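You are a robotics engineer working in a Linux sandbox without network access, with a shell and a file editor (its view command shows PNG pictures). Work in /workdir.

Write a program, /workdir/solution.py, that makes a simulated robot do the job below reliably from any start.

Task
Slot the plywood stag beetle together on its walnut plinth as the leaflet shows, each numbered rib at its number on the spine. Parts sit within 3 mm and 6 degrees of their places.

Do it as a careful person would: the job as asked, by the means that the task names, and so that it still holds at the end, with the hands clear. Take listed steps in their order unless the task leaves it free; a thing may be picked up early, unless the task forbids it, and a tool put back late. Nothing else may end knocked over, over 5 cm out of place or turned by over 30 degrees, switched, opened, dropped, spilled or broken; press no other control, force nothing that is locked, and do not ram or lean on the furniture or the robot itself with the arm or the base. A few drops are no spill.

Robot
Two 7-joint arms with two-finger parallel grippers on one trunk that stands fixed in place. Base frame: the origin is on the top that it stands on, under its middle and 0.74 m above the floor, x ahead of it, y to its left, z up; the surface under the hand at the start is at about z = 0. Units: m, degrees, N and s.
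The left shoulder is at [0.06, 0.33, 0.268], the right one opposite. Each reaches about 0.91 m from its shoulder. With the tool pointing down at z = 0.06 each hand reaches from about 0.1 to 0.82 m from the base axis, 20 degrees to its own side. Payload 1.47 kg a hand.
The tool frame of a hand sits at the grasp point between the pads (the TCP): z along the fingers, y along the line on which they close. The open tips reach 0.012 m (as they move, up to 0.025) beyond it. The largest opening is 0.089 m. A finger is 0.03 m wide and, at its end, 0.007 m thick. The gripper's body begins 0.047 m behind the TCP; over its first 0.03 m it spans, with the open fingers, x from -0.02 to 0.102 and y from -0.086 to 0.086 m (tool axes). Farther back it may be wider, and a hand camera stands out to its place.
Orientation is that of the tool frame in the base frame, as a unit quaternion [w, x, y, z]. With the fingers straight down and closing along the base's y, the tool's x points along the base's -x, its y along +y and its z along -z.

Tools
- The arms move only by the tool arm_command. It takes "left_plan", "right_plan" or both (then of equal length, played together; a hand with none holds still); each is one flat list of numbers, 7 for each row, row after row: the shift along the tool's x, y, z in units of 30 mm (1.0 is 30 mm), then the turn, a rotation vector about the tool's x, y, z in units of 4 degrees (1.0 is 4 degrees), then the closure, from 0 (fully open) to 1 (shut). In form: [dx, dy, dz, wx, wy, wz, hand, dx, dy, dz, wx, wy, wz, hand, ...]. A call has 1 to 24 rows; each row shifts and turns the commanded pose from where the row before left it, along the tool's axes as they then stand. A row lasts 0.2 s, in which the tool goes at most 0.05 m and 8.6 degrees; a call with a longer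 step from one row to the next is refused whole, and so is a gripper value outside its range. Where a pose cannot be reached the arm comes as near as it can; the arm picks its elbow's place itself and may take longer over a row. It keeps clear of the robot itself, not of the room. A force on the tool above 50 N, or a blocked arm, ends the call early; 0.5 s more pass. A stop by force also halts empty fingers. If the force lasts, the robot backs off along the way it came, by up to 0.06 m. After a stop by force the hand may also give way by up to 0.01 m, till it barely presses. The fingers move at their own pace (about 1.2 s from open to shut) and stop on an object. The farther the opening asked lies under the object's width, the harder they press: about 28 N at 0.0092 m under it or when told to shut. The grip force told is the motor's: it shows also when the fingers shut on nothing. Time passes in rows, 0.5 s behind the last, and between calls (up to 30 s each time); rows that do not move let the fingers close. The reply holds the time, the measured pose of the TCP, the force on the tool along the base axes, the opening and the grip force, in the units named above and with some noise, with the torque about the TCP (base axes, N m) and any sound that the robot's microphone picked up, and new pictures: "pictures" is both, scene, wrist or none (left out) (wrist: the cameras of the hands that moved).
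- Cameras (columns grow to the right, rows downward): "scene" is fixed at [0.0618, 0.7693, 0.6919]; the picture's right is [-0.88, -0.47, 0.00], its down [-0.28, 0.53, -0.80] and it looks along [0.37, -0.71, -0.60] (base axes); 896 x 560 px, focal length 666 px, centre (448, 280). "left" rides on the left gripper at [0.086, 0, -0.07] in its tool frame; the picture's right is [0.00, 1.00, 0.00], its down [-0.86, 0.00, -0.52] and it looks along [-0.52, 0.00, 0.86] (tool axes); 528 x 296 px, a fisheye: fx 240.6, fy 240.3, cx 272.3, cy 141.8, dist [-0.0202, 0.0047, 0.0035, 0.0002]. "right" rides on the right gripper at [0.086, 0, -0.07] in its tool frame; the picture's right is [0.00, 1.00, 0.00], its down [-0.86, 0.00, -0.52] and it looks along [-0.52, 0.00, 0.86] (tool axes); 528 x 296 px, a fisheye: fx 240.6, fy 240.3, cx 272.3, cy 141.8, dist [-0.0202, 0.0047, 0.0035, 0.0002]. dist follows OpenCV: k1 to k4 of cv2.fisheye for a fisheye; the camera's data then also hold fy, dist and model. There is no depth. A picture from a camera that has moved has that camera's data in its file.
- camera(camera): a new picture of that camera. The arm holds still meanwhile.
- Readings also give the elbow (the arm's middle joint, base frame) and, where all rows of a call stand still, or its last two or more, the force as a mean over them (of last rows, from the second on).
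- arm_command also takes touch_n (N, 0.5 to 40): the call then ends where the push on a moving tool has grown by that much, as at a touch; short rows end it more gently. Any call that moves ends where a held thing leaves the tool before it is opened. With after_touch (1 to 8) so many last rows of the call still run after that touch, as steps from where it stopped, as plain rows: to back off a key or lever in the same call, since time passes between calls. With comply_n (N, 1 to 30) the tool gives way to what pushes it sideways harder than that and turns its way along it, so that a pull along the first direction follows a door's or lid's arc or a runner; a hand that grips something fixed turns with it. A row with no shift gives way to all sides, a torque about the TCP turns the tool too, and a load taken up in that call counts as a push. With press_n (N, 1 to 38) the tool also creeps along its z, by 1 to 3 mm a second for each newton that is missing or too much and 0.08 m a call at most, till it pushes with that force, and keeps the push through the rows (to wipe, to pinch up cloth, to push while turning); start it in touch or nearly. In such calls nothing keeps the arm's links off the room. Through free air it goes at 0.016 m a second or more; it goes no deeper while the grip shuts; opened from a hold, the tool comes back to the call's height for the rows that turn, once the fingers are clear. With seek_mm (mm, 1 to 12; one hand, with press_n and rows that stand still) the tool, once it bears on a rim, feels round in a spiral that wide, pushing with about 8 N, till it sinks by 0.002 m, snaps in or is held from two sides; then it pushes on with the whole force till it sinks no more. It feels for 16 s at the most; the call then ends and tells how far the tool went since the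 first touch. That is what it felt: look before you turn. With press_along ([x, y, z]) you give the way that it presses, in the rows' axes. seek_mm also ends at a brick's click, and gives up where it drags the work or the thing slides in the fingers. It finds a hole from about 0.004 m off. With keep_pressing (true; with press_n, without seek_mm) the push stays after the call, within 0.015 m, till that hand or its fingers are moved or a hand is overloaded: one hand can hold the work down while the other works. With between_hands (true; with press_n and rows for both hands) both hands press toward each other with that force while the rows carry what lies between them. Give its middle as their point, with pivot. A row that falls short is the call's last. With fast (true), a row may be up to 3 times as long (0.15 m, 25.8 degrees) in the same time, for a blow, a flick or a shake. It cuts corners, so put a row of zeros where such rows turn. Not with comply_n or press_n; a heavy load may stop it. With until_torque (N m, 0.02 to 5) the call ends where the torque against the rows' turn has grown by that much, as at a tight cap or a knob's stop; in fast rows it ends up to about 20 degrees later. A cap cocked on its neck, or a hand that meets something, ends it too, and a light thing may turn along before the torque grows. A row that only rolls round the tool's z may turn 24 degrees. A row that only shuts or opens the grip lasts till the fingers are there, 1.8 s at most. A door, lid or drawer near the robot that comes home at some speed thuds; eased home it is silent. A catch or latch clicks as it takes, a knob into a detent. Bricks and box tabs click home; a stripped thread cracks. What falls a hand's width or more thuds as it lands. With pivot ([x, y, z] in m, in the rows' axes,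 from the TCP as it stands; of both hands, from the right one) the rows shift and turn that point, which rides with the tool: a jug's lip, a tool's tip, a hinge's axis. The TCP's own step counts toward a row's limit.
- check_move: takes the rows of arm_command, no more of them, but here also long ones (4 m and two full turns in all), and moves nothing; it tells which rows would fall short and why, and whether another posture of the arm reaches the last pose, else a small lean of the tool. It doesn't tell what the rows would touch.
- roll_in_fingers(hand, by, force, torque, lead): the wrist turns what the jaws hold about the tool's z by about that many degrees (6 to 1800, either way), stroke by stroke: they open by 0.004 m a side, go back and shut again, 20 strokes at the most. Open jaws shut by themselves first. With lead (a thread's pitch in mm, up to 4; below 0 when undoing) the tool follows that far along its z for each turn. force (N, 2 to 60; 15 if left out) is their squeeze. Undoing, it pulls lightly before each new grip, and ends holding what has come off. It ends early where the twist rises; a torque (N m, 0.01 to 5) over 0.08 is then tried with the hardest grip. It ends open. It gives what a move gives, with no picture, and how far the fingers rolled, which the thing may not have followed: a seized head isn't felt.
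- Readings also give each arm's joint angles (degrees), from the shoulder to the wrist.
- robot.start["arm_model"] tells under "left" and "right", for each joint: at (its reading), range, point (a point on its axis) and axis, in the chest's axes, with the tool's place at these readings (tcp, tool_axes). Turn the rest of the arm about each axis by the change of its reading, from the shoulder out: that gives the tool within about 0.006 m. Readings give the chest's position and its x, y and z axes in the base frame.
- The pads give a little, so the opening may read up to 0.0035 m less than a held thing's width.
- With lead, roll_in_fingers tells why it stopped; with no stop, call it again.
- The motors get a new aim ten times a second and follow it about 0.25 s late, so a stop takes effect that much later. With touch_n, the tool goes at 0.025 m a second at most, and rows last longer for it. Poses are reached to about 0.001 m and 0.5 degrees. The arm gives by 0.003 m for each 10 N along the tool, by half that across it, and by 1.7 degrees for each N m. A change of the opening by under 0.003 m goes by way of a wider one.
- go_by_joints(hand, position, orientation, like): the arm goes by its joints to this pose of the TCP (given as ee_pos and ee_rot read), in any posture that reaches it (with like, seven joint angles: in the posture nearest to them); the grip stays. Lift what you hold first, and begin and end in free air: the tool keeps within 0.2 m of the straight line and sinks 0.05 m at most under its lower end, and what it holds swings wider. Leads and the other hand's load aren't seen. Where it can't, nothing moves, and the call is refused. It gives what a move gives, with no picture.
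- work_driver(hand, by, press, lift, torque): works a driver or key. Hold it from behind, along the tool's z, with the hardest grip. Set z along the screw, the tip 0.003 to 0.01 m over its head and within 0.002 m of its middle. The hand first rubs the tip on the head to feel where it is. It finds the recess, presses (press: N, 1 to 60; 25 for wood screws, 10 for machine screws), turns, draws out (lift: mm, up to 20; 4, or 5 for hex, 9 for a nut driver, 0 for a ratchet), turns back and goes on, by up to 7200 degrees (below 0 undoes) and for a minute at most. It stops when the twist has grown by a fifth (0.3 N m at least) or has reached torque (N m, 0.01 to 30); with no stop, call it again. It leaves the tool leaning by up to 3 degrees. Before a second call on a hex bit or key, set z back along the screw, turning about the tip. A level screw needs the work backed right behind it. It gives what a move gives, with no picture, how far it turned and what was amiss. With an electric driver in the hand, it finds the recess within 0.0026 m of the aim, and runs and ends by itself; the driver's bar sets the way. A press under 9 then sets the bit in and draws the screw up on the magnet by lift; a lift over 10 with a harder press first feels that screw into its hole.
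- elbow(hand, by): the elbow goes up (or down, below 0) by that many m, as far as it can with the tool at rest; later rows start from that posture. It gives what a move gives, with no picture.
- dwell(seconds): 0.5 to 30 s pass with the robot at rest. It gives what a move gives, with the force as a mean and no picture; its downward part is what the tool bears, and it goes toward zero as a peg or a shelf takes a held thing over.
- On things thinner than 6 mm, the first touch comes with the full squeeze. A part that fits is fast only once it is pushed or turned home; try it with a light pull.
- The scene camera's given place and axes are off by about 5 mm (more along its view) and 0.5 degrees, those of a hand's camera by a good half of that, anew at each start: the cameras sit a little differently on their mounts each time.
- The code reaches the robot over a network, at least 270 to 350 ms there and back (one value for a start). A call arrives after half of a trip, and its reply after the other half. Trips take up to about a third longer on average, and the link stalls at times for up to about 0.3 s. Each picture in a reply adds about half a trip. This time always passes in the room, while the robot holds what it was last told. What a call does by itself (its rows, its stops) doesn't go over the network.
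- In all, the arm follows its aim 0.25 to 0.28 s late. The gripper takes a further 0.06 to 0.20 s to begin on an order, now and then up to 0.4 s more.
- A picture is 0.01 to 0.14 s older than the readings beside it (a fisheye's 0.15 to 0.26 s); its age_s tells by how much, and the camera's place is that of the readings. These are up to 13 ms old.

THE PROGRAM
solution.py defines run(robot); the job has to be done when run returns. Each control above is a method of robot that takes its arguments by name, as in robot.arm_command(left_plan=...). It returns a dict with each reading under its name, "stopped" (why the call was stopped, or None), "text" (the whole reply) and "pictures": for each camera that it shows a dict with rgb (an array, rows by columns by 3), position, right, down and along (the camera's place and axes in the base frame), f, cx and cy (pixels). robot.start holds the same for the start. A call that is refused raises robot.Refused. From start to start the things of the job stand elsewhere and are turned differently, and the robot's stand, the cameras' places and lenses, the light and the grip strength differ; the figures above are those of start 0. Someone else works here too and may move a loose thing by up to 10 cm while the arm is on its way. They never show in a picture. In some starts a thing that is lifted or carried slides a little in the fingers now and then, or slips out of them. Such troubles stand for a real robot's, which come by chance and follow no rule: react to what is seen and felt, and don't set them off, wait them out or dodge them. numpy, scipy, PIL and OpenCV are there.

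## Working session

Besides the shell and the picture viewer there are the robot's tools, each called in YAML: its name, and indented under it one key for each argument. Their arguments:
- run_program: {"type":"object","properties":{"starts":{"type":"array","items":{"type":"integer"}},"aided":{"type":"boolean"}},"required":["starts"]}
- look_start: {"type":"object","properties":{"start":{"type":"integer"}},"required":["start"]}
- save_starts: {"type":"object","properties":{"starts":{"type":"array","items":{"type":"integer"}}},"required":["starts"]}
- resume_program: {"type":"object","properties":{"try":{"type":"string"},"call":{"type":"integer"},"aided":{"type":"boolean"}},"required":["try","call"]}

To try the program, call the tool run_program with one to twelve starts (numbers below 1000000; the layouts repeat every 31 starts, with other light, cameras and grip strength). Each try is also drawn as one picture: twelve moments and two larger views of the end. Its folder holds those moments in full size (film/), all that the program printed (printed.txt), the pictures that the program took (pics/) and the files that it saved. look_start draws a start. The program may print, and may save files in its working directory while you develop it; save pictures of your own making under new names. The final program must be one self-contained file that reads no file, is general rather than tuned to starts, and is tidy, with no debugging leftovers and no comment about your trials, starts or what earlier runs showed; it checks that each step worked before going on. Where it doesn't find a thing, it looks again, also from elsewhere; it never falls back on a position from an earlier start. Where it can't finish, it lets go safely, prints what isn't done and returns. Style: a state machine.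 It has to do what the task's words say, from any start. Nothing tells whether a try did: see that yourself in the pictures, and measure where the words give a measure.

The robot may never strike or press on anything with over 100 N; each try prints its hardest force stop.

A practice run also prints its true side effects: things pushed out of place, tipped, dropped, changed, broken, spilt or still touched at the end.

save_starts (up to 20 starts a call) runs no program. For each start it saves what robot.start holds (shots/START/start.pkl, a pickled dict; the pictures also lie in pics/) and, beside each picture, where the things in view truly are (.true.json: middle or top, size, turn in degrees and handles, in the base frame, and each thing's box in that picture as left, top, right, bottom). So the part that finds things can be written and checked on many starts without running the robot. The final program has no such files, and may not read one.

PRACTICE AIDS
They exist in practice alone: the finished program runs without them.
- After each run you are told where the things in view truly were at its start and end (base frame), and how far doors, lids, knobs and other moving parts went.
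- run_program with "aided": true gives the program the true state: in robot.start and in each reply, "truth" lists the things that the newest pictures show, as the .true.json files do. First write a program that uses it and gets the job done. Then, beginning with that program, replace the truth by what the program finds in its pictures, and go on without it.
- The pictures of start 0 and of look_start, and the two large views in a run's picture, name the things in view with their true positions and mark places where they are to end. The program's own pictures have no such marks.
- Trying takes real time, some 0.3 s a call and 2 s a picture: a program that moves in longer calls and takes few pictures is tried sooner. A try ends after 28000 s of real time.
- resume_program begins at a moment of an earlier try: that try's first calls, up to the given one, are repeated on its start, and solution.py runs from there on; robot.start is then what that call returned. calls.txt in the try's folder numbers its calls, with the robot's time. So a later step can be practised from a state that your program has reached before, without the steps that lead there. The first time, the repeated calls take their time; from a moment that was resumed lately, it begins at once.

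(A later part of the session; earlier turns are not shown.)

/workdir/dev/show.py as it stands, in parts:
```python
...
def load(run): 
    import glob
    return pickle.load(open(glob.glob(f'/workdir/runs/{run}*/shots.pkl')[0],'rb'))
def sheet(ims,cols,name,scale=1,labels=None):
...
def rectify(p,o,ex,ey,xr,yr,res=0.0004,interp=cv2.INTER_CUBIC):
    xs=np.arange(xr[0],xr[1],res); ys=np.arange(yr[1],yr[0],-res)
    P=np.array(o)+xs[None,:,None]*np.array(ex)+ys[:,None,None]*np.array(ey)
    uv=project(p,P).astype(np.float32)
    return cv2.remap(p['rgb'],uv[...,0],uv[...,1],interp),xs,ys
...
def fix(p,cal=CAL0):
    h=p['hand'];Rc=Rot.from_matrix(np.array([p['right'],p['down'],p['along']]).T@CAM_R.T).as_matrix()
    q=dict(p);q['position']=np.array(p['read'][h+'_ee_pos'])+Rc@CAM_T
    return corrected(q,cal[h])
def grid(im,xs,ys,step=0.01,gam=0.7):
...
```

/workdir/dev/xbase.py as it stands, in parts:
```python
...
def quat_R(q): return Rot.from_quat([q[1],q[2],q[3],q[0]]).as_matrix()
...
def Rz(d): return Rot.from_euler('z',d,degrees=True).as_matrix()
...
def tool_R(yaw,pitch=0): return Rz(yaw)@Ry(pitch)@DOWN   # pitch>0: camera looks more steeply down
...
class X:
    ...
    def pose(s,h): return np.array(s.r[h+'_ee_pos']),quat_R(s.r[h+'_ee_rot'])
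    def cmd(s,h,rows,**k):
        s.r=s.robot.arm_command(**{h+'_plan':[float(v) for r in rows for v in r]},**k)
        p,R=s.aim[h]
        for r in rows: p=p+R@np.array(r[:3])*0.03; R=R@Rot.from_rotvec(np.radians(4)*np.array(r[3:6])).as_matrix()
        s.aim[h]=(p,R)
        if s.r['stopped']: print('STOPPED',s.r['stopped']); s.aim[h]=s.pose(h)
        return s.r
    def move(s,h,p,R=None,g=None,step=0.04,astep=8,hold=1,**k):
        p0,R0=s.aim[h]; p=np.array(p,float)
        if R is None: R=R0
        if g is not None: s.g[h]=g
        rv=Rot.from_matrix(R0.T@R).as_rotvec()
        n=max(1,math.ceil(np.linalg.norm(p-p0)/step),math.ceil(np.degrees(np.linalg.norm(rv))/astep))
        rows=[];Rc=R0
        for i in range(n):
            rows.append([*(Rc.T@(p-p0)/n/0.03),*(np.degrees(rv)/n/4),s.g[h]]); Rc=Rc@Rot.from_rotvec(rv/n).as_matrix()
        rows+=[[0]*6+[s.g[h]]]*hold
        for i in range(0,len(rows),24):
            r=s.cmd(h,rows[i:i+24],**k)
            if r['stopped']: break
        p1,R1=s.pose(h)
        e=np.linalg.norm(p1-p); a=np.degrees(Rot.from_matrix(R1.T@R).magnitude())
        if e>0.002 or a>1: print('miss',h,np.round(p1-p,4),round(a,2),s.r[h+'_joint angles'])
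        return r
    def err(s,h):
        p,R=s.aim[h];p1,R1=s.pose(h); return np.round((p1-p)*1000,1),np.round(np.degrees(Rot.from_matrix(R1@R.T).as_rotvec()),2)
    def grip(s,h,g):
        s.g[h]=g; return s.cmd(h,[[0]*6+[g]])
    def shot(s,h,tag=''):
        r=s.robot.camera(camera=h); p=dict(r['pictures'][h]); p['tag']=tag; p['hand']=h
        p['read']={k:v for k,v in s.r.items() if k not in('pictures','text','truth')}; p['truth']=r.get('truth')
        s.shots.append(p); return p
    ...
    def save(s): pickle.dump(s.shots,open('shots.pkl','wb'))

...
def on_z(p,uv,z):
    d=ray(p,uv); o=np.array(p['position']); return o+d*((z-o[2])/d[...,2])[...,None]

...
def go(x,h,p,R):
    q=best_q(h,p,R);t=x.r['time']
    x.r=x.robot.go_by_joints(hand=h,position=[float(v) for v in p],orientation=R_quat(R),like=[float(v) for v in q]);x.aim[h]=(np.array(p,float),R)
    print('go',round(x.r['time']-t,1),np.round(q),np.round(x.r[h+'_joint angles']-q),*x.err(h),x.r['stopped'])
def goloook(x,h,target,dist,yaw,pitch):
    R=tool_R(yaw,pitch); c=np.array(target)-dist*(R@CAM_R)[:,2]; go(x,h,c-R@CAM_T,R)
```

View /workdir/pics/a.png

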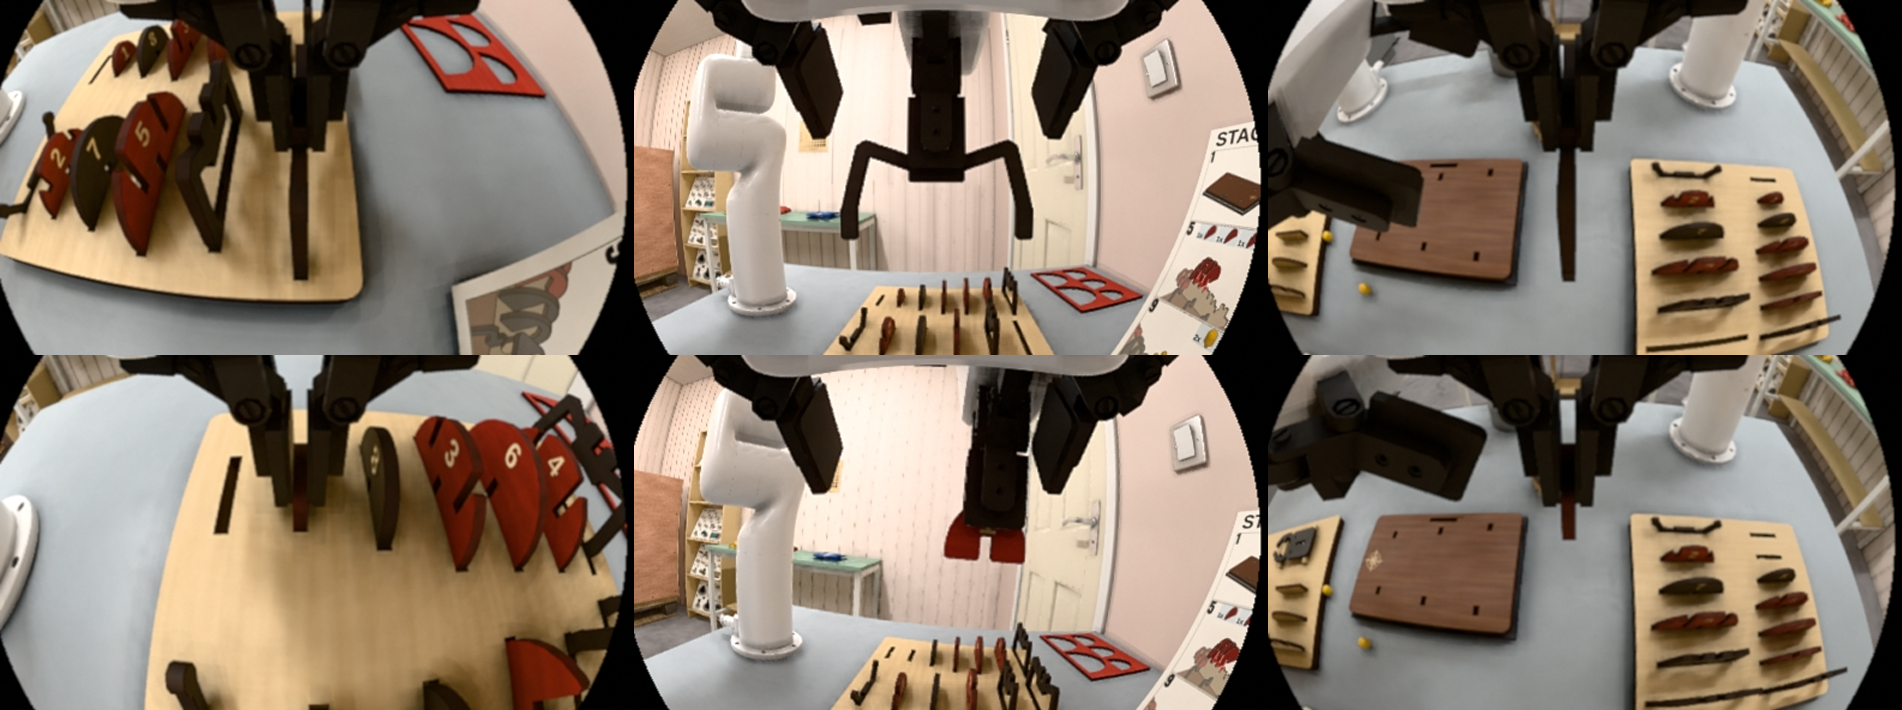

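```bash
cd /workdir
cat > dev/e5.py <<'E'
def run(robot):
    x=X(robot); t0=time.time()
    np.set_printoptions(suppress=True,linewidth=200)
    log={}
    try:
      for h,o,RL,OL,parts in (('left','right',-92.743,np.array([0.36601,0.29486,0]),[('wide',63,98,65,18),('medium',-63,102,65,18),('narrow',63,58,65,18),('rib1',-63,-68,38,12),('rib2',63,-62,46,12),('rib3',-63,0,53,12),('rib4',-63,68,57,12),('rib5',63,18,59,12),('rib6',-63,34,57,12),('rib7',63,-22,50,12),('rib8',-63,-34,46,12),('feeler',63,-102,26,6.5)]),
        ('right','left',-81,np.array([0.465,-0.379,0])+Rz(-81)@[-0.0015,-0.1,0],[('rail',-62,55,46,12),('rail2',62,55,46,12),('plate',-62,10,38,10),('spine',1.5,100,72,16),('head',-55,-75,30,8)])):
        sg=1 if h=='left' else -1
        x.grip(h,0.8); x.grip(o,0)
        go(x,h,[0.36,0.3*sg,0.25],tool_R(90*sg))
        goloook(x,o,[0.36,0.10*sg,0.195],0.165,90*sg,-59)
        for n,px,py,top,deep in parts:
            p=OL+Rz(RL)@np.array([px,py,top-deep+25])/1000;R=tool_R(RL+180 if h=='left' else RL)
            op=0.15 if n=='head' else 0.8
            if n=='head': x.grip(h,op); p[2]-=0.003
            go(x,h,[p[0],p[1],0.2],R)
            x.move(h,p+[0,0,0.02],hold=0); x.move(h,p,step=0.004,hold=0)
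            e0=x.err(h)
            x.grip(h,1); x.cmd(h,[[0]*6+[1]]*3)
            print(n,*e0,*x.err(h),x.r[h+'_mean force'],x.r[h+'_grip_width'],x.r[h+'_gripper_force'])
            log[n]=x.pose(h); p=log[n][0]
            x.shot(h,n+' grasp')
            x.move(h,p+[0,0,0.02],step=0.005,hold=0); x.move(h,[p[0],p[1],0.235],hold=0)
            Rs=tool_R(180)
            go(x,h,[0.36,0.2*sg,0.235],Rs)
            for dx in((0,-0.06,0.06) if n=='spine' else (0,)):
                x.move(h,[0.36+dx,0.10*sg,0.235],Rs); x.shot(o,n+' a%g'%dx)
            x.shot(h,n+' own')
            x.move(h,[0.36,0.2*sg,0.235],hold=0)
            go(x,h,[p[0],p[1],0.2],R)
            x.move(h,p+[0,0,0.025],hold=0);x.move(h,p+[0,0,0.0145],step=0.003,hold=0); e0=x.err(h);t=x.r['time']
            x.cmd(h,[[0]*6+[1]]*3,press_n=8,seek_mm=3)
            print('  back',*e0,np.round((x.pose(h)[0]-p)*1000,1),x.r[h+'_force'],round(x.r['time']-t,1),[l for l in x.r['text'].split('\n') if not l.startswith(('left_','right_','chest','time'))])
            x.aim[h]=(x.pose(h)[0],R)
            x.grip(h,op); x.move(h,[p[0],p[1],0.2],hold=0)
    finally:
        x.save(); pickle.dump(log,open('log.pkl','wb')); print(time.time()-t0)
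E
sed -i "s/if e>0.002 or a>1/if e>0.004 or a>1/" dev/xbase.py
cat dev/xbase.py dev/e5.py > solution.py
```

```text
(no output)
```

run_program:
  starts: [0]
  aided: true

```text
start 0: the program ran to its end; ended at 747 s after 336 calls; force stops 0; side effects: none; picture: runs/009_start0/film.png
truly, at the start (base frame, m): walnut plinth middle [0.31, -0.072, 0.012], turned -91.0 degrees; wide leg arch middle [0.461, 0.227, 0.036], turned -93.0 degrees; medium leg arch middle [0.471, 0.353, 0.035], turned -93.0 degrees; narrow leg arch middle [0.421, 0.229, 0.035], turned -93.0 degrees; shell rib middle [0.301, 0.361, 0.022], turned -93.0 degrees; shell rib middle [0.301, 0.235, 0.026], turned -93.0 degrees; shell rib middle [0.369, 0.358, 0.03], turned -93.0 degrees; shell rib middle [0.437, 0.355, 0.032], turned -93.0 degrees; shell rib middle [0.381, 0.231, 0.033], turned -93.0 degrees; shell rib middle [0.403, 0.356, 0.032], turned -93.0 degrees; chest rib middle [0.341, 0.233, 0.028], turned -93.0 degrees; chest rib middle [0.335, 0.359, 0.026], turned -93.0 degrees; neck piece middle [0.189, 0.055, 0.012], turned 28.0 degrees; feeler piece middle [0.261, 0.237, 0.023], turned -93.0 degrees; spine piece middle [0.465, -0.379, 0.042], turned -81.0 degrees; wing rail middle [0.411, -0.323, 0.026], turned -81.0 degrees
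truly, at the end (base frame, m): walnut plinth middle [0.31, -0.072, 0.012], turned -91.0 degrees; wide leg arch middle [0.463, 0.227, 0.036], turned -92.0 degrees; medium leg arch middle [0.471, 0.35, 0.035], turned -92.0 degrees; narrow leg arch middle [0.423, 0.228, 0.035], turned -92.0 degrees; shell rib middle [0.301, 0.357, 0.022], turned -92.0 degrees; shell rib middle [0.303, 0.231, 0.026], turned -92.0 degrees; shell rib middle [0.369, 0.355, 0.03], turned -92.0 degrees; shell rib middle [0.437, 0.352, 0.032], turned -92.0 degrees; shell rib middle [0.383, 0.23, 0.033], turned -92.0 degrees; shell rib middle [0.403, 0.352, 0.036], turned -92.0 degrees; chest rib middle [0.342, 0.229, 0.028], turned -92.0 degrees; chest rib middle [0.335, 0.357, 0.026], turned -92.0 degrees; neck piece middle [0.189, 0.055, 0.012], turned 28.0 degrees; feeler piece middle [0.262, 0.231, 0.023], turned -92.0 degrees; spine piece middle [0.466, -0.376, 0.042], turned -81.0 degrees; wing rail middle [0.412, -0.323, 0.026], turned -81.0 degrees
bears again, or is held from two sides; the commanded pose is now the measured one']
go 1.4 [  0. -31.  -0. 150.  -0.  61. -99.] [-0. -0.  1.  0.  0. -0.  0.] [0.  0.6 0.3] [-0.22 -0.26 -0.08] None
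plate [0.1 1.1 0.2] [ 0.09 -0.07 -0.08] [0.  1.1 0.1] [ 0.09 -0.07 -0.08] [-0.05, 0.23, 0.03] 0.0058 27.1
go 3.4 [ 22. -28.   1. 142.   0.  66.  23.] [-1.  0.  1. -0.  0.  0. -0.] [ 0.1  0.1 -0.1] [0.   0.11 0.  ] None
go 3.4 [ -0. -31.   0. 150.   0.  61. -99.] [-0. -0.  0.  0.  0. -0.  0.] [ 0.1  0.3 -0.4] [ 0.01 -0.16  0.01] None
STOPPED stopped in row 3 (right hand): it sank and bears again, or is held from two sides; the commanded pose is now the measured one
  back [ 0.2 -0.6  0.1] [ 0.01 -0.16 -0.08] [-0.1 -0.5 -0.2] [1.0, 0.8, 0.6] 3.5 ["right joints allow a turn about the tool's z of: [320.0, -80.0]", 'the right tool went since the first touch: [-0.0012, 0.0001, -0.0093]', 'stopped in row 3 (right hand): it sank and bears again, or is held from two sides; the commanded pose is now the measured one']
go 2.2 [  -8.  -10.    1.  132.    0.   57. -106.] [ 1. -0. -1.  0.  0. -0.  0.] [-0.9  0.2 -0.1] [ 0.09 -0.07 -0.08] None
spine [-0.5 -0.4 -0.3] [ 0.09 -0.07 -0.08] [-0.4 -0.3 -0.4] [ 0.09 -0.07 -0.08] [0.02, 0.3, 0.25] 0.0061 27.6
go 3.5 [ 22. -28.   1. 142.   0.  66.  23.] [-1. -0.  1.  0.  0. -0. -0.] [ 0.  -0.4 -0.1] [-0.11 -0.11  0.  ] None
go 3.6 [  -7.  -10.    0.  132.    0.   57. -106.] [ 4.  0. -4.  0. -1. -0.  1.] [-0.2  0.3 -0.3] [ 0.    0.   -0.24] None
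  back [ 0.9  0.2 -0.2] [ 0.    0.   -0.24] [ 1.7  2.6 -1.4] [-3.9, -2.5, 11.1] 18.3 ["right joints allow a turn about the tool's z of: [280.0, -70.0]", 'the right tool went since the first touch: [0.0002, 0.0024, -0.0014]']
miss right [-0.0019  0.0001 -0.0041] 0.18 [-3.2, -10.1, -3.6, 133.3, -0.9, 56.7, -105.3]
go 1.9 [  -5.  -52.   -0.  162.   -0.   71. -104.] [ 1. -0. -1.  0. -1.  0.  0.] [-0.5 -0.1  0.4] [ 0.17 -0.15  0.08] None
head [-0.1  0.8 -0.1] [0.16 0.01 0.01] [0.3 0.9 0. ] [ 0.25 -0.06  0.08] [-0.34, 0.0, 0.14] 0.0539 27.0
go 3.5 [ 22. -28.   1. 142.   0.  66.  23.] [-1. -0.  1.  0.  1. -0. -1.] [0.1 0.3 0.1] [ 0.11 -0.    0.23] None
go 3.5 [  -5.  -52.   -0.  162.   -0.   70. -104.] [ 1.  0. -1. -0. -1.  0.  1.] [0.  0.1 0.1] [0.07 0.09 0.01] None
  back [ 0.1 -0.6 -0.2] [0.07 0.09 0.01] [ 2.4  1.7 -1.1] [-1.4, 1.7, 7.4] 18.3 ["right joints allow a turn about the tool's z of: [180.0, -110.0]", 'the right tool went since the first touch: [0.0012, 0.0023, -0.0008]']
836.9472887516022
```

```bash
cd /workdir; grep -v '^go' runs/009*/printed.txt | cut -c1-330
```

```text
wide [-1.3 -0.2  1.2] [ 0.    0.16 -0.01] [-0.9 -0.4  1.4] [-0.16  0.   -0.01] [0.52, -0.23, -0.01] 0.006 27.2
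miss left [0.0014 0.0003 0.0041] 0.26 [18.3, 0.9, -3.8, 138.8, -0.1, 40.2, -78.3]
  back [0.2 0.8 0.4] [ 0.08 -0.08 -0.01] [ 2.5  1.9 -1.7] [-3.1, -6.1, 9.3] 18.2 ["left joints allow a turn about the tool's z of: [90.0, -260.0]", 'the left tool went since the first touch: [0.0012, 0.0012, -0.0011]']
miss left [ 0.0005  0.0064 -0.004 ] 0.28 [16.5, -8.8, -2.8, 132.0, -0.6, 56.8, -78.9]
medium [0.3 1.3 0. ] [ 0.09  0.24 -0.26] [ 0.3  1.  -0.1] [ 0.24 -0.09 -0.17] [2.38, 1.01, 1.61] 0.0061 27.6
STOPPED stopped in row 3 (left hand): it sank and bears again, or is held from two sides; the commanded pose is now the measured one
  back [-0.5 -0.4  0.7] [-0.17 -0.16  0.31] [-0.4 -0.3 -0.1] [-1.1, 0.6, 1.3] 4.1 ["left joints allow a turn about the tool's z of: [80.0, -270.0]", 'the left tool went since the first touch: [-0.0008, 0.0002, -0.0097]', 'stopped in row 3 (left hand): it sank and bears again, or is held from two sides; the commanded pose is now 
narrow [ 0.7  0.4 -1.3] [ 0.16 -0.   -0.17] [ 0.2  0.5 -1.4] [ 0.24  0.08 -0.17] [-1.94, -0.41, 0.11] 0.006 27.7
miss left [-0.0039  0.001  -0.0019] 0.24 [15.8, -19.1, -0.1, 135.4, -0.2, 63.8, -77.2]
  back [-0.6 -0.3 -1.2] [ 0.16 -0.    0.15] [ 1.4  1.6 -1. ] [-5.3, -0.9, 10.9] 18.3 ["left joints allow a turn about the tool's z of: [90.0, -250.0]", 'the left tool went since the first touch: [0.0013, 0.002, -0.0009]']
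rib1 [ 0.8 -1.6  0.4] [ 0.16 -0.   -0.26] [ 0.8 -1.6  0.4] [ 0.08 -0.08 -0.26] [-0.08, -0.19, -0.2] 0.0061 27.4
  back [-0.5  0.6  0.9] [ 0.    0.   -0.01] [ 1.3  0.8 -1.1] [-5.8, 3.2, 8.9] 18.4 ["left joints allow a turn about the tool's z of: [120.0, -240.0]", 'the left tool went since the first touch: [0.0015, 0.0001, -0.0006]']
rib2 [-0.3  0.3 -1.9] [ 0.16 -0.   -0.01] [ 0.1  0.  -1.4] [-0.   -0.16 -0.01] [2.6, -0.3, -0.01] 0.0062 27.4
  back [-1.3  0.9  0.6] [ 0.    0.   -0.01] [ 2.2 -0.5 -1.1] [-3.9, 3.4, 8.3] 18.4 ["left joints allow a turn about the tool's z of: [150.0, -280.0]", 'the left tool went since the first touch: [0.002, -0.0012, -0.0007]']
rib3 [-0.7 -0.8 -0.2] [ 0.    0.16 -0.17] [ 0.3 -0.8  0.3] [-0.   -0.16 -0.17] [2.5, -0.16, 0.23] 0.0059 28.3
  back [ 0.2 -0.9 -0.2] [ 0.08  0.08 -0.01] [ 2.1  1.6 -1.5] [-4.5, -2.5, 10.8] 18.4 ["left joints allow a turn about the tool's z of: [80.0, -320.0]", 'the left tool went since the first touch: [0.0011, 0.0019, -0.001]']
miss left [ 0.0026  0.0002 -0.0061] 0.36 [-4.2, -29.2, -0.6, 150.0, -0.5, 59.1, -97.4]
rib4 [1.2 0.3 0.9] [ 0.16 -0.   -0.17] [1.2 0.2 1. ] [ 0.16 -0.   -0.17] [0.07, -0.15, 0.1] 0.0061 27.2
  back [-0.5 -0.3 -0.3] [0.09 0.24 0.15] [ 1.8  1.5 -1.1] [-3.3, -1.7, 8.2] 18.2 ["left joints allow a turn about the tool's z of: [70.0, -270.0]", 'the left tool went since the first touch: [0.0013, 0.0017, -0.0012]']
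rib5 [ 1.  -0.5  0.5] [ 0.09  0.24 -0.01] [ 1.1 -0.5  0.6] [ 0.08  0.08 -0.01] [0.5, 0.06, 0.21] 0.0059 28.0
  back [ 0.  -1.   0.5] [0.   0.   0.15] [ 2.6  1.4 -1.2] [-3.9, 4.2, 11.8] 18.3 ["left joints allow a turn about the tool's z of: [100.0, -260.0]", 'the left tool went since the first touch: [0.0016, 0.0024, -0.0011]']
rib6 [ 0.  -0.4  0.3] [ 0.16 -0.    0.15] [ 0.1 -0.1  0.6] [-0.01 -0.32 -0.01] [2.7, -0.71, -0.07] 0.0062 27.1
miss left [ 0.0027  0.0005 -0.0035] 0.23 [20.6, -27.7, 2.3, 142.5, 1.2, 65.2, 22.3]
STOPPED stopped in row 3 (left hand): it sank and bears again, or is held from two sides; the commanded pose is now the measured one
  back [ 1.  -0.4 -1. ] [0.   0.   0.15] [-1.2  3.3  3.9] [-0.6, 0.0, 1.3] 6.4 ["left joints allow a turn about the tool's z of: [70.0, -280.0]", 'the left tool went since the first touch: [-0.003, 0.0038, -0.0057]', 'stopped in row 3 (left hand): it sank and bears again, or is held from two sides; the commanded pose is now the 
miss left [-0.0054  0.0042 -0.0004] 2.22 [-2.3, -24.1, -3.8, 145.3, 0.8, 58.4, -98.7]
rib7 [ 1.6  0.5 -1.1] [-0.08 -0.08 -0.01] [ 1.4  0.4 -1. ] [-0.08  0.08  0.15] [-1.42, 0.12, -0.11] 0.0061 27.5
  back [-1.1 -0.1  0.7] [-0.08  0.08  0.15] [ 0.8 -3.4 -1.1] [2.1, 5.1, 5.0] 18.2 ["left joints allow a turn about the tool's z of: [110.0, -290.0]", 'the left tool went since the first touch: [0.0012, -0.0031, -0.0006]']
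miss left [-0.0036  0.0027 -0.001 ] 0.59 [19.7, -34.4, -0.9, 152.7, -0.8, 61.3, -73.1]
rib8 [ 0.5 -0.   0.3] [ 0.    0.   -0.01] [ 0.9 -0.   0.6] [-0.   -0.16  0.15] [1.95, -0.03, 0.52] 0.0061 26.9
miss left [-0.0003  0.0041 -0.0033] 0.01 [-6.0, -39.5, -0.8, 150.3, -0.6, 69.3, -99.1]
miss left [-0.0021  0.0027  0.0023] 0.32 [25.7, -19.0, 10.6, 134.3, 3.7, 64.4, 33.9]
STOPPED stopped in row 3 (left hand): it sank and bears again, or is held from two sides; the commanded pose is now the measured one
  back [ 1.5  1.4 -0.5] [ 0.    0.   -0.01] [-0.4  1.4 -0.2] [-0.9, -0.2, 0.5] 3.3 ["left joints allow a turn about the tool's z of: [120.0, -310.0]", 'the left tool went since the first touch: [-0.0016, 0.0003, -0.0095]', 'stopped in row 3 (left hand): it sank and bears again, or is held from two sides; the commanded pose is no
feeler [ 1.  -1.3  0. ] [0.   0.   0.15] [ 1.  -1.2 -0.2] [-0.08 -0.08  0.31] [1.24, -0.11, 0.14] 0.006 28.0
miss left [ 0.0004  0.0006 -0.0041] 0.16 [25.1, -18.1, 11.2, 134.5, 3.9, 63.2, 34.0]
STOPPED stopped in row 3 (left hand): it sank and bears again, or is held from two sides; the commanded pose is now the measured one
  back [ 0.4  0.1 -0.2] [-0.08 -0.08 -0.01] [ 0.1  0.9 -0.6] [-0.2, 0.4, 1.1] 3.1 ["left joints allow a turn about the tool's z of: [150.0, -150.0]", 'the left tool went since the first touch: [-0.0006, 0.001, -0.0089]', 'stopped in row 3 (left hand): it sank and bears again, or is held from two sides; the commanded pose is now 
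miss left [-0.0038  0.0029  0.0018] 0.66 [24.6, -55.0, 0.0, 162.8, 0.2, 71.6, -67.8]
rail [-0.7  2.7  0.2] [ 0.01 -0.16 -0.24] [-0.5  2.6  0.4] [ 0.01 -0.16 -0.24] [0.16, -0.01, 0.01] 0.0062 27.8
miss right [-0.0023  0.0012  0.0042] 0.26 [25.5, -18.7, 11.1, 133.6, 4.0, 64.7, 34.1]
STOPPED stopped in row 3 (right hand): it sank and bears again, or is held from two sides; the commanded pose is now the measured one
  back [ 0.   0.  -0.6] [ 0.16  0.01 -0.33] [-0.5 -0.5  0.2] [0.2, 0.4, 1.1] 3.4 ["right joints allow a turn about the tool's z of: [270.0, -80.0]", 'the right tool went since the first touch: [-0.0013, -0.0004, -0.0091]', 'stopped in row 3 (right hand): it sank and bears again, or is held from two sides; the commanded pose is n
miss right [-0.0042 -0.0015 -0.0001] 0.33 [4.8, -22.5, -3.3, 143.9, -1.4, 58.4, -96.4]
rail2 [1.2 0.3 0.8] [ 0.09 -0.07 -0.24] [0.8 0.3 0.6] [ 0.07  0.09 -0.24] [-1.98, -0.5, -0.01] 0.0061 27.7
STOPPED stopped in row 3 (right hand): it sank and bears again, or is held from two sides; the commanded pose is now the measured one
  back [ 0.9 -0.2  0.6] [-0.22 -0.26  0.08] [-0.2  0.8  0. ] [-0.6, 0.4, 0.9] 3.7 ["right joints allow a turn about the tool's z of: [290.0, -60.0]", 'the right tool went since the first touch: [-0.0011, 0.0003, -0.0093]', 'stopped in row 3 (right hand): it sank and bears again, or is held from two sides; the commanded pose is n
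plate [0.1 1.1 0.2] [ 0.09 -0.07 -0.08] [0.  1.1 0.1] [ 0.09 -0.07 -0.08] [-0.05, 0.23, 0.03] 0.0058 27.1
STOPPED stopped in row 3 (right hand): it sank and bears again, or is held from two sides; the commanded pose is now the measured one
  back [ 0.2 -0.6  0.1] [ 0.01 -0.16 -0.08] [-0.1 -0.5 -0.2] [1.0, 0.8, 0.6] 3.5 ["right joints allow a turn about the tool's z of: [320.0, -80.0]", 'the right tool went since the first touch: [-0.0012, 0.0001, -0.0093]', 'stopped in row 3 (right hand): it sank and bears again, or is held from two sides; the commanded pose is no
spine [-0.5 -0.4 -0.3] [ 0.09 -0.07 -0.08] [-0.4 -0.3 -0.4] [ 0.09 -0.07 -0.08] [0.02, 0.3, 0.25] 0.0061 27.6
  back [ 0.9  0.2 -0.2] [ 0.    0.   -0.24] [ 1.7  2.6 -1.4] [-3.9, -2.5, 11.1] 18.3 ["right joints allow a turn about the tool's z of: [280.0, -70.0]", 'the right tool went since the first touch: [0.0002, 0.0024, -0.0014]']
miss right [-0.0019  0.0001 -0.0041] 0.18 [-3.2, -10.1, -3.6, 133.3, -0.9, 56.7, -105.3]
head [-0.1  0.8 -0.1] [0.16 0.01 0.01] [0.3 0.9 0. ] [ 0.25 -0.06  0.08] [-0.34, 0.0, 0.14] 0.0539 27.0
  back [ 0.1 -0.6 -0.2] [0.07 0.09 0.01] [ 2.4  1.7 -1.1] [-1.4, 1.7, 7.4] 18.3 ["right joints allow a turn about the tool's z of: [180.0, -110.0]", 'the right tool went since the first touch: [0.0012, 0.0023, -0.0008]']
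836.9472887516022
```

```bash
cd /workdir
cat > dev/parts1.py <<'E'
import sys;sys.path.insert(0,'/workdir/dev')
from show import *
S={p['tag']:fix(p) for p in load('009')}
log=pickle.load(open('/workdir/runs/009_start0/log.pkl','rb'))
def side(n,tag='a0',xr=(-0.062,0.062),yr=(-0.006,0.064),res=0.0002):
    p=S[n+' '+tag];h='left' if p['hand']=='right' else 'right';R=quat_R(p['read'][h+'_ee_rot']);o=np.array(p['read'][h+'_ee_pos'])
    s=np.sign((p['position']-o)@R[:,1]);o=o+R[:,1]*0.003*s+R[:,2]*(log[n][0][2]-0.006)
    return rectify(p,o,R[:,0]*(1 if h=='left' else -1),-R[:,2],xr,yr,res)
if __name__=='__main__':
    sheet([grid(*side(n)) for n in('wide','medium','narrow','rib1','rib2','rib3','rib4','rib5','rib6','rib7','rib8','feeler','rail','rail2','plate')],3,'a')
    sheet([grid(*side('spine',t,(-0.135,0.135),(-0.006,0.08),0.00015)) for t in('a0','a-0.06','a0.06')],1,'b')
E
python3 dev/parts1.py
```

```text
(no output)
```

View /workdir/pics/a.png

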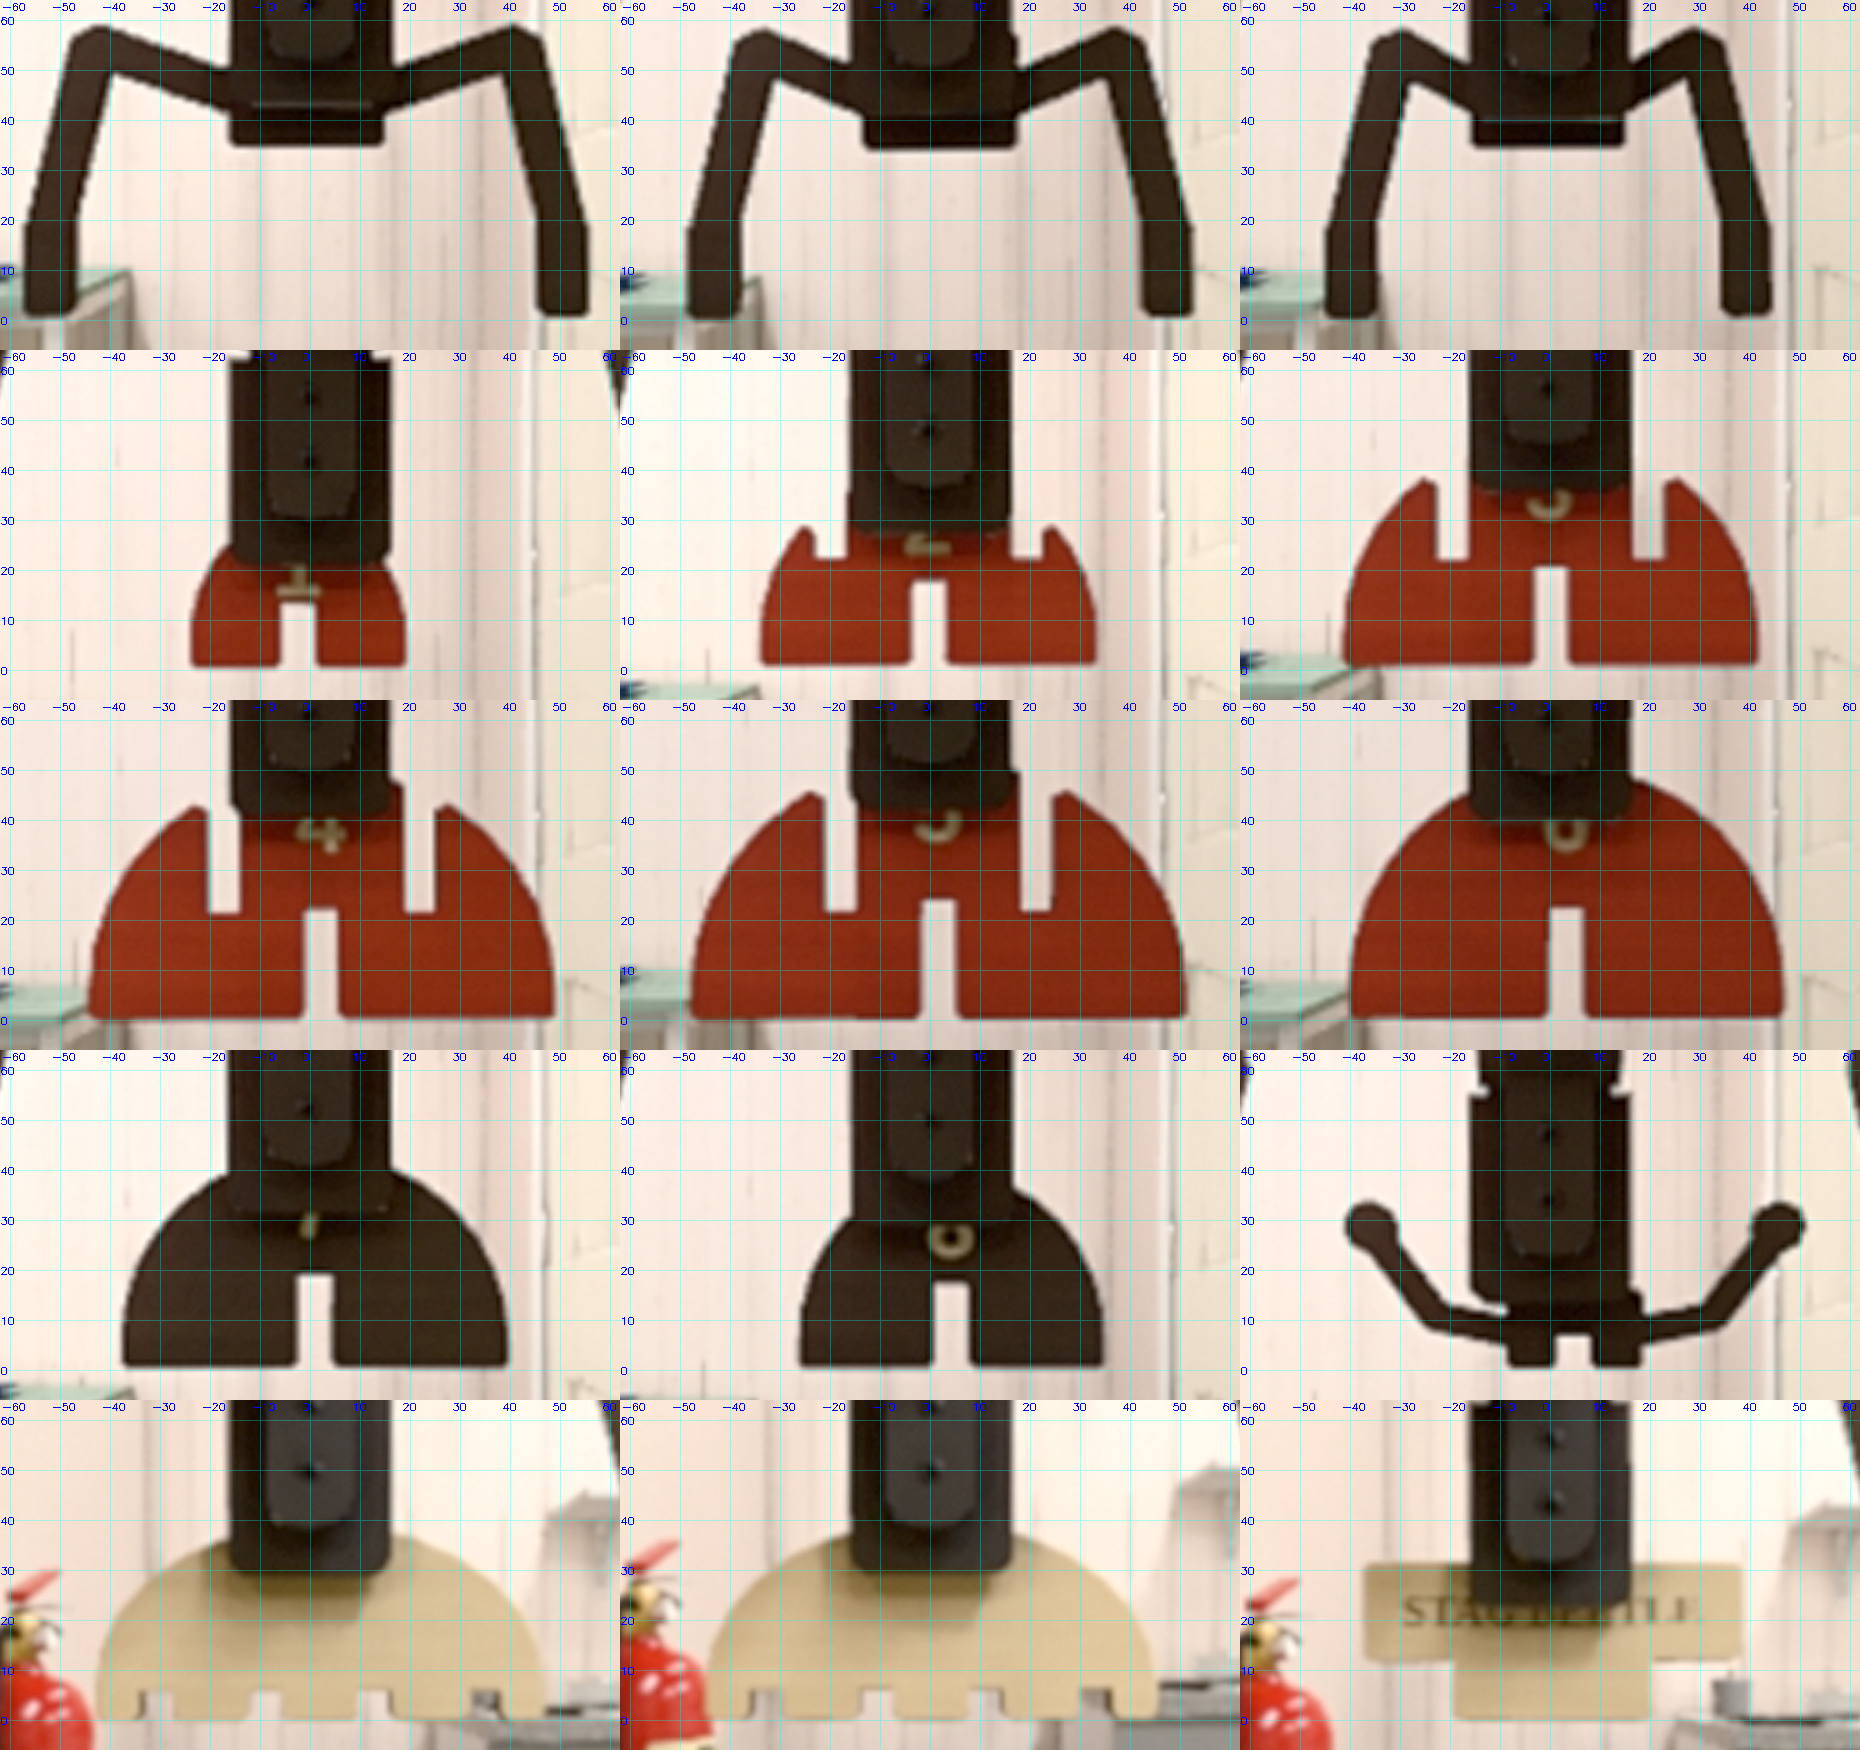

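View /workdir/pics/b.png

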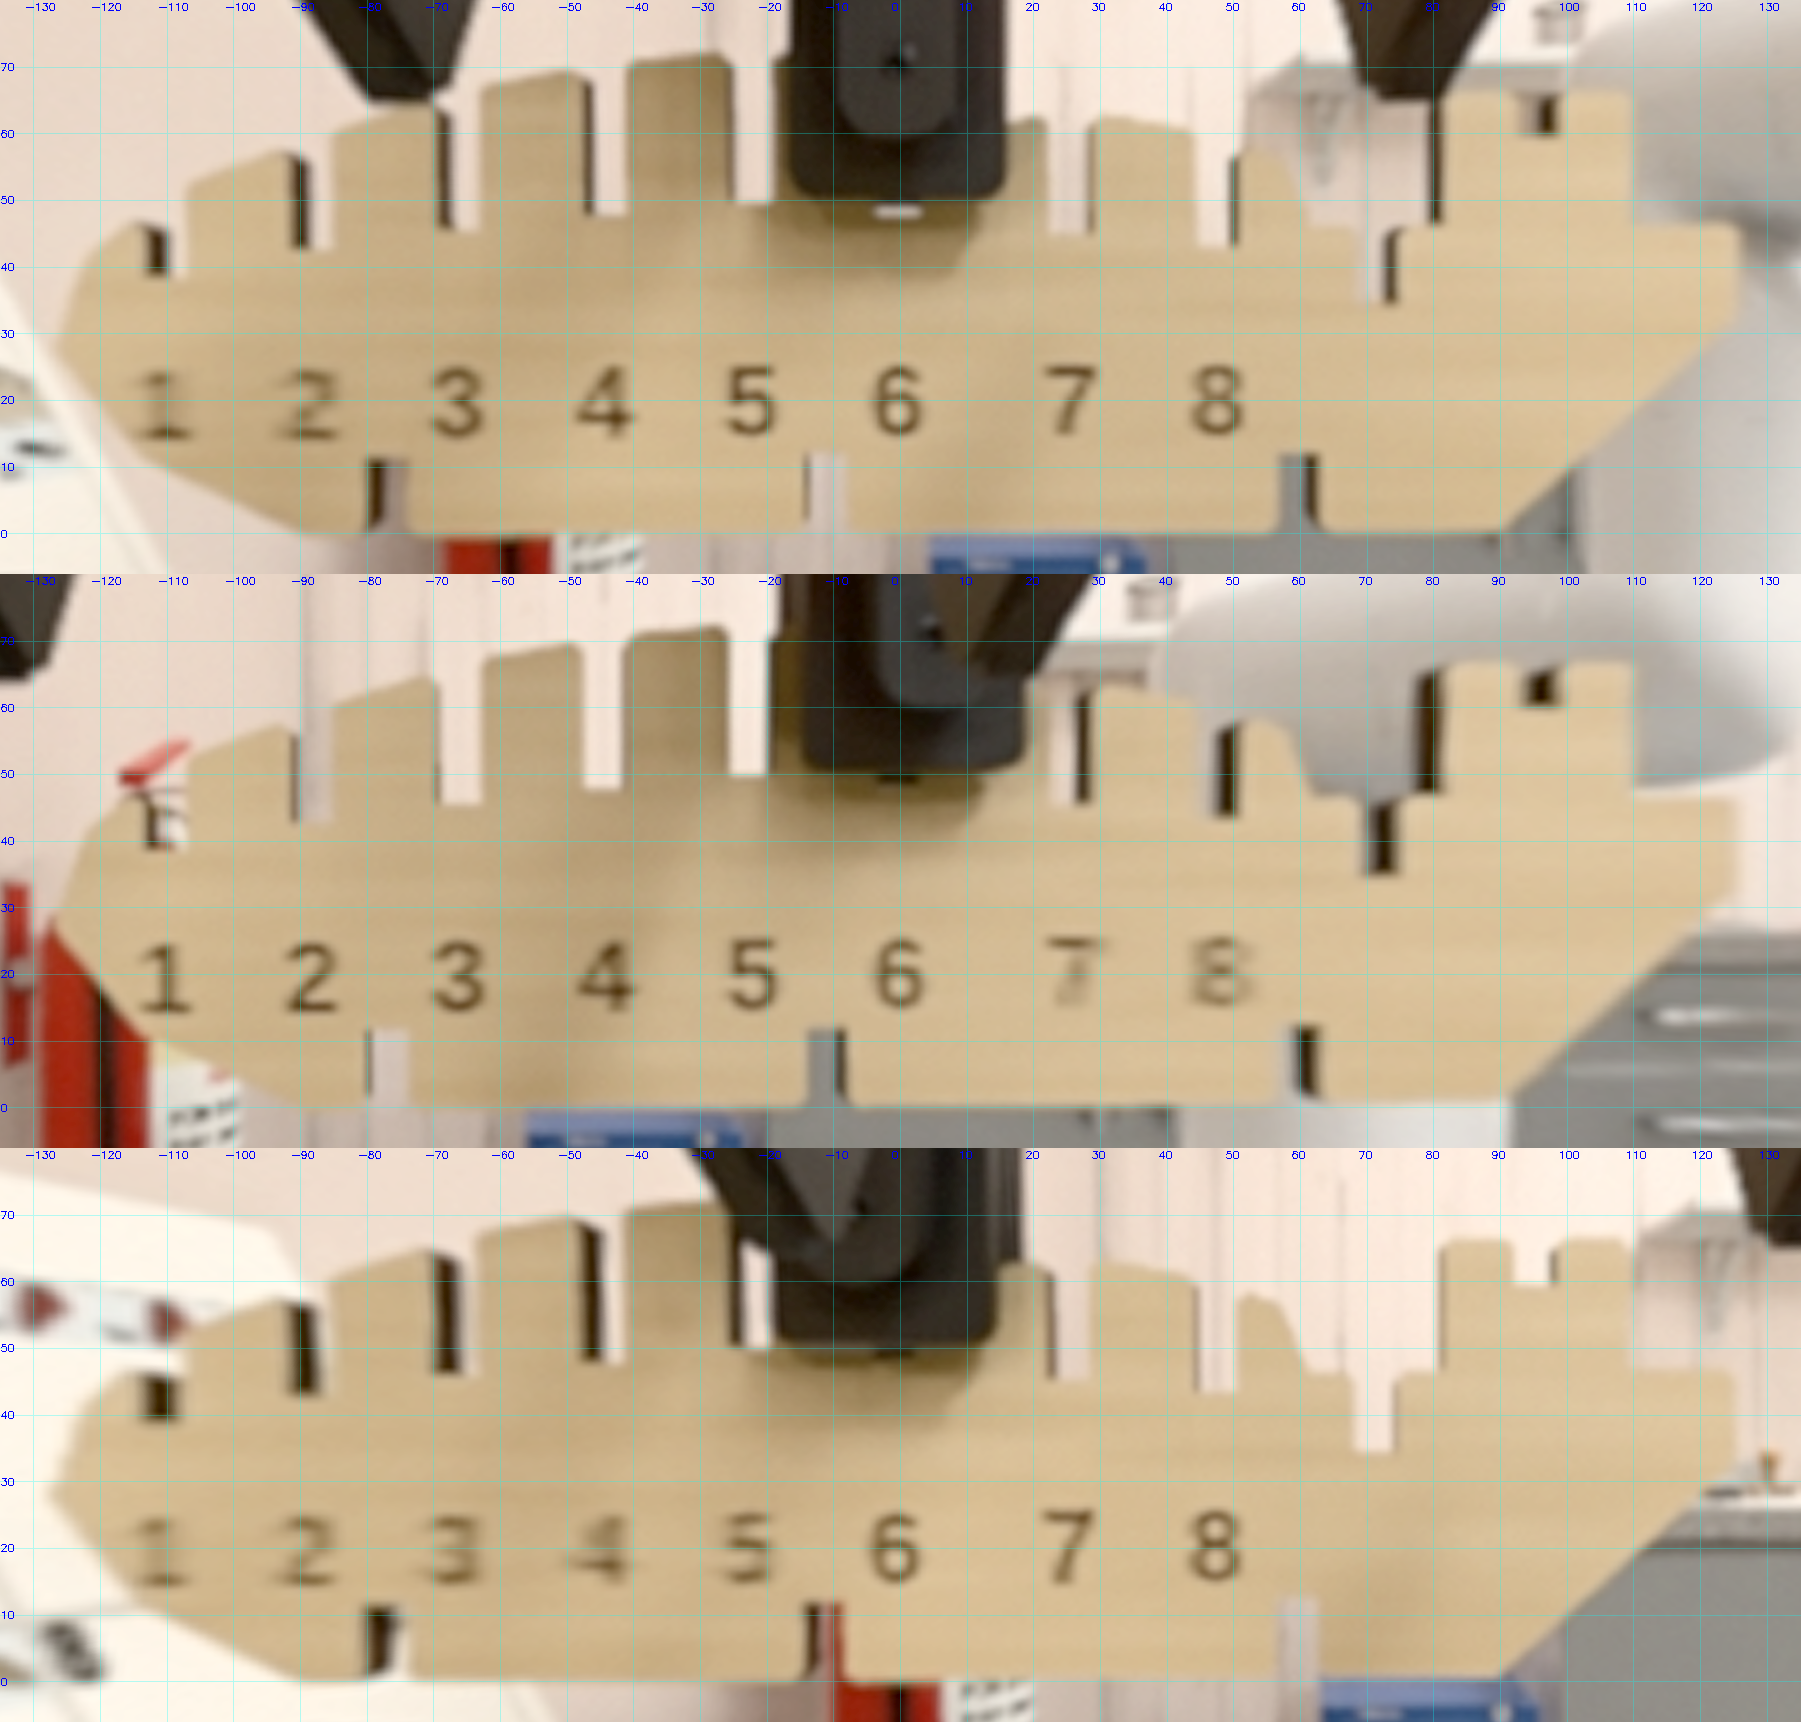

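```bash
cd /workdir && python3 -c "
import sys;sys.path.insert(0,'dev')
from show import *
seen=set()
for p in load('007')+load('005')+load('009'):
    for t in p['truth'] or []:
        k=(t['name'],tuple(t['centre']))
        if k not in seen and not any(w in t['name'] for w in('rib','arch','feeler','plinth','neck','spine','rail')) and t['centre'][2]<0.15: seen.add(k);print(t)
S={p['tag']:fix(p) for p in load('007')};T={p['tag']:fix(p) for p in load('005')};C=[fix(p) for p in load('006')]
R=Rz(-81);O=np.array([0.465,-0.379,0])+R@[-0.0015,-0.1,0]
ims=[grid(*rectify(S['head'],O+[0,0,0.03],R[:,0],R[:,1],(-0.1,0.04),(-0.115,-0.035),0.00016))]
R=Rz(-92.743);O=np.array([0.36601,0.29486,0])
ims+=[grid(*rectify(S['feeler'],O+R@[0.063,0.095,0.006],R[:,0],[0,0,1],(-0.07,0.07),(-0.005,0.075),0.00016),gam=0.5)]
p=S['eye'];e=on_z(T['rackR'],np.array([633,736-503])/1.7,0.011);print(e);d=e-p['position'];ex=np.cross(d,[0,0,1]);ex/=np.linalg.norm(ex)
a=grid(*rectify(p,[e[0],e[1],0],ex,[0,0,1],(-0.02,0.02),(-0.02,0.06),0.00016))
R=Rz(28);b=grid(*rectify(C[11],np.array([0.189,0.055,0])-R[:,1]*0.003,R[:,0],[0,0,1],(-0.04,0.04),(-0.02,0.06),0.00016))
b=grid(*rectify(C[4],np.array([0.189,0.055,0])-R[:,1]*0.003,R[:,0],[0,0,1],(-0.04,0.04),(-0.02,0.06),0.00016))
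ims+=[np.hstack([a,b])]
R=Rz(-91.1);ims+=[grid(*rectify(C[13],[0.3096,-0.072,0.024],R[:,0],R[:,1],(-0.13,0.13),(-0.085,0.085),0.0003))]
sheet(ims,2,'a')
"
```

```text
[ 0.35303626 -0.25034131  0.011     ]
```

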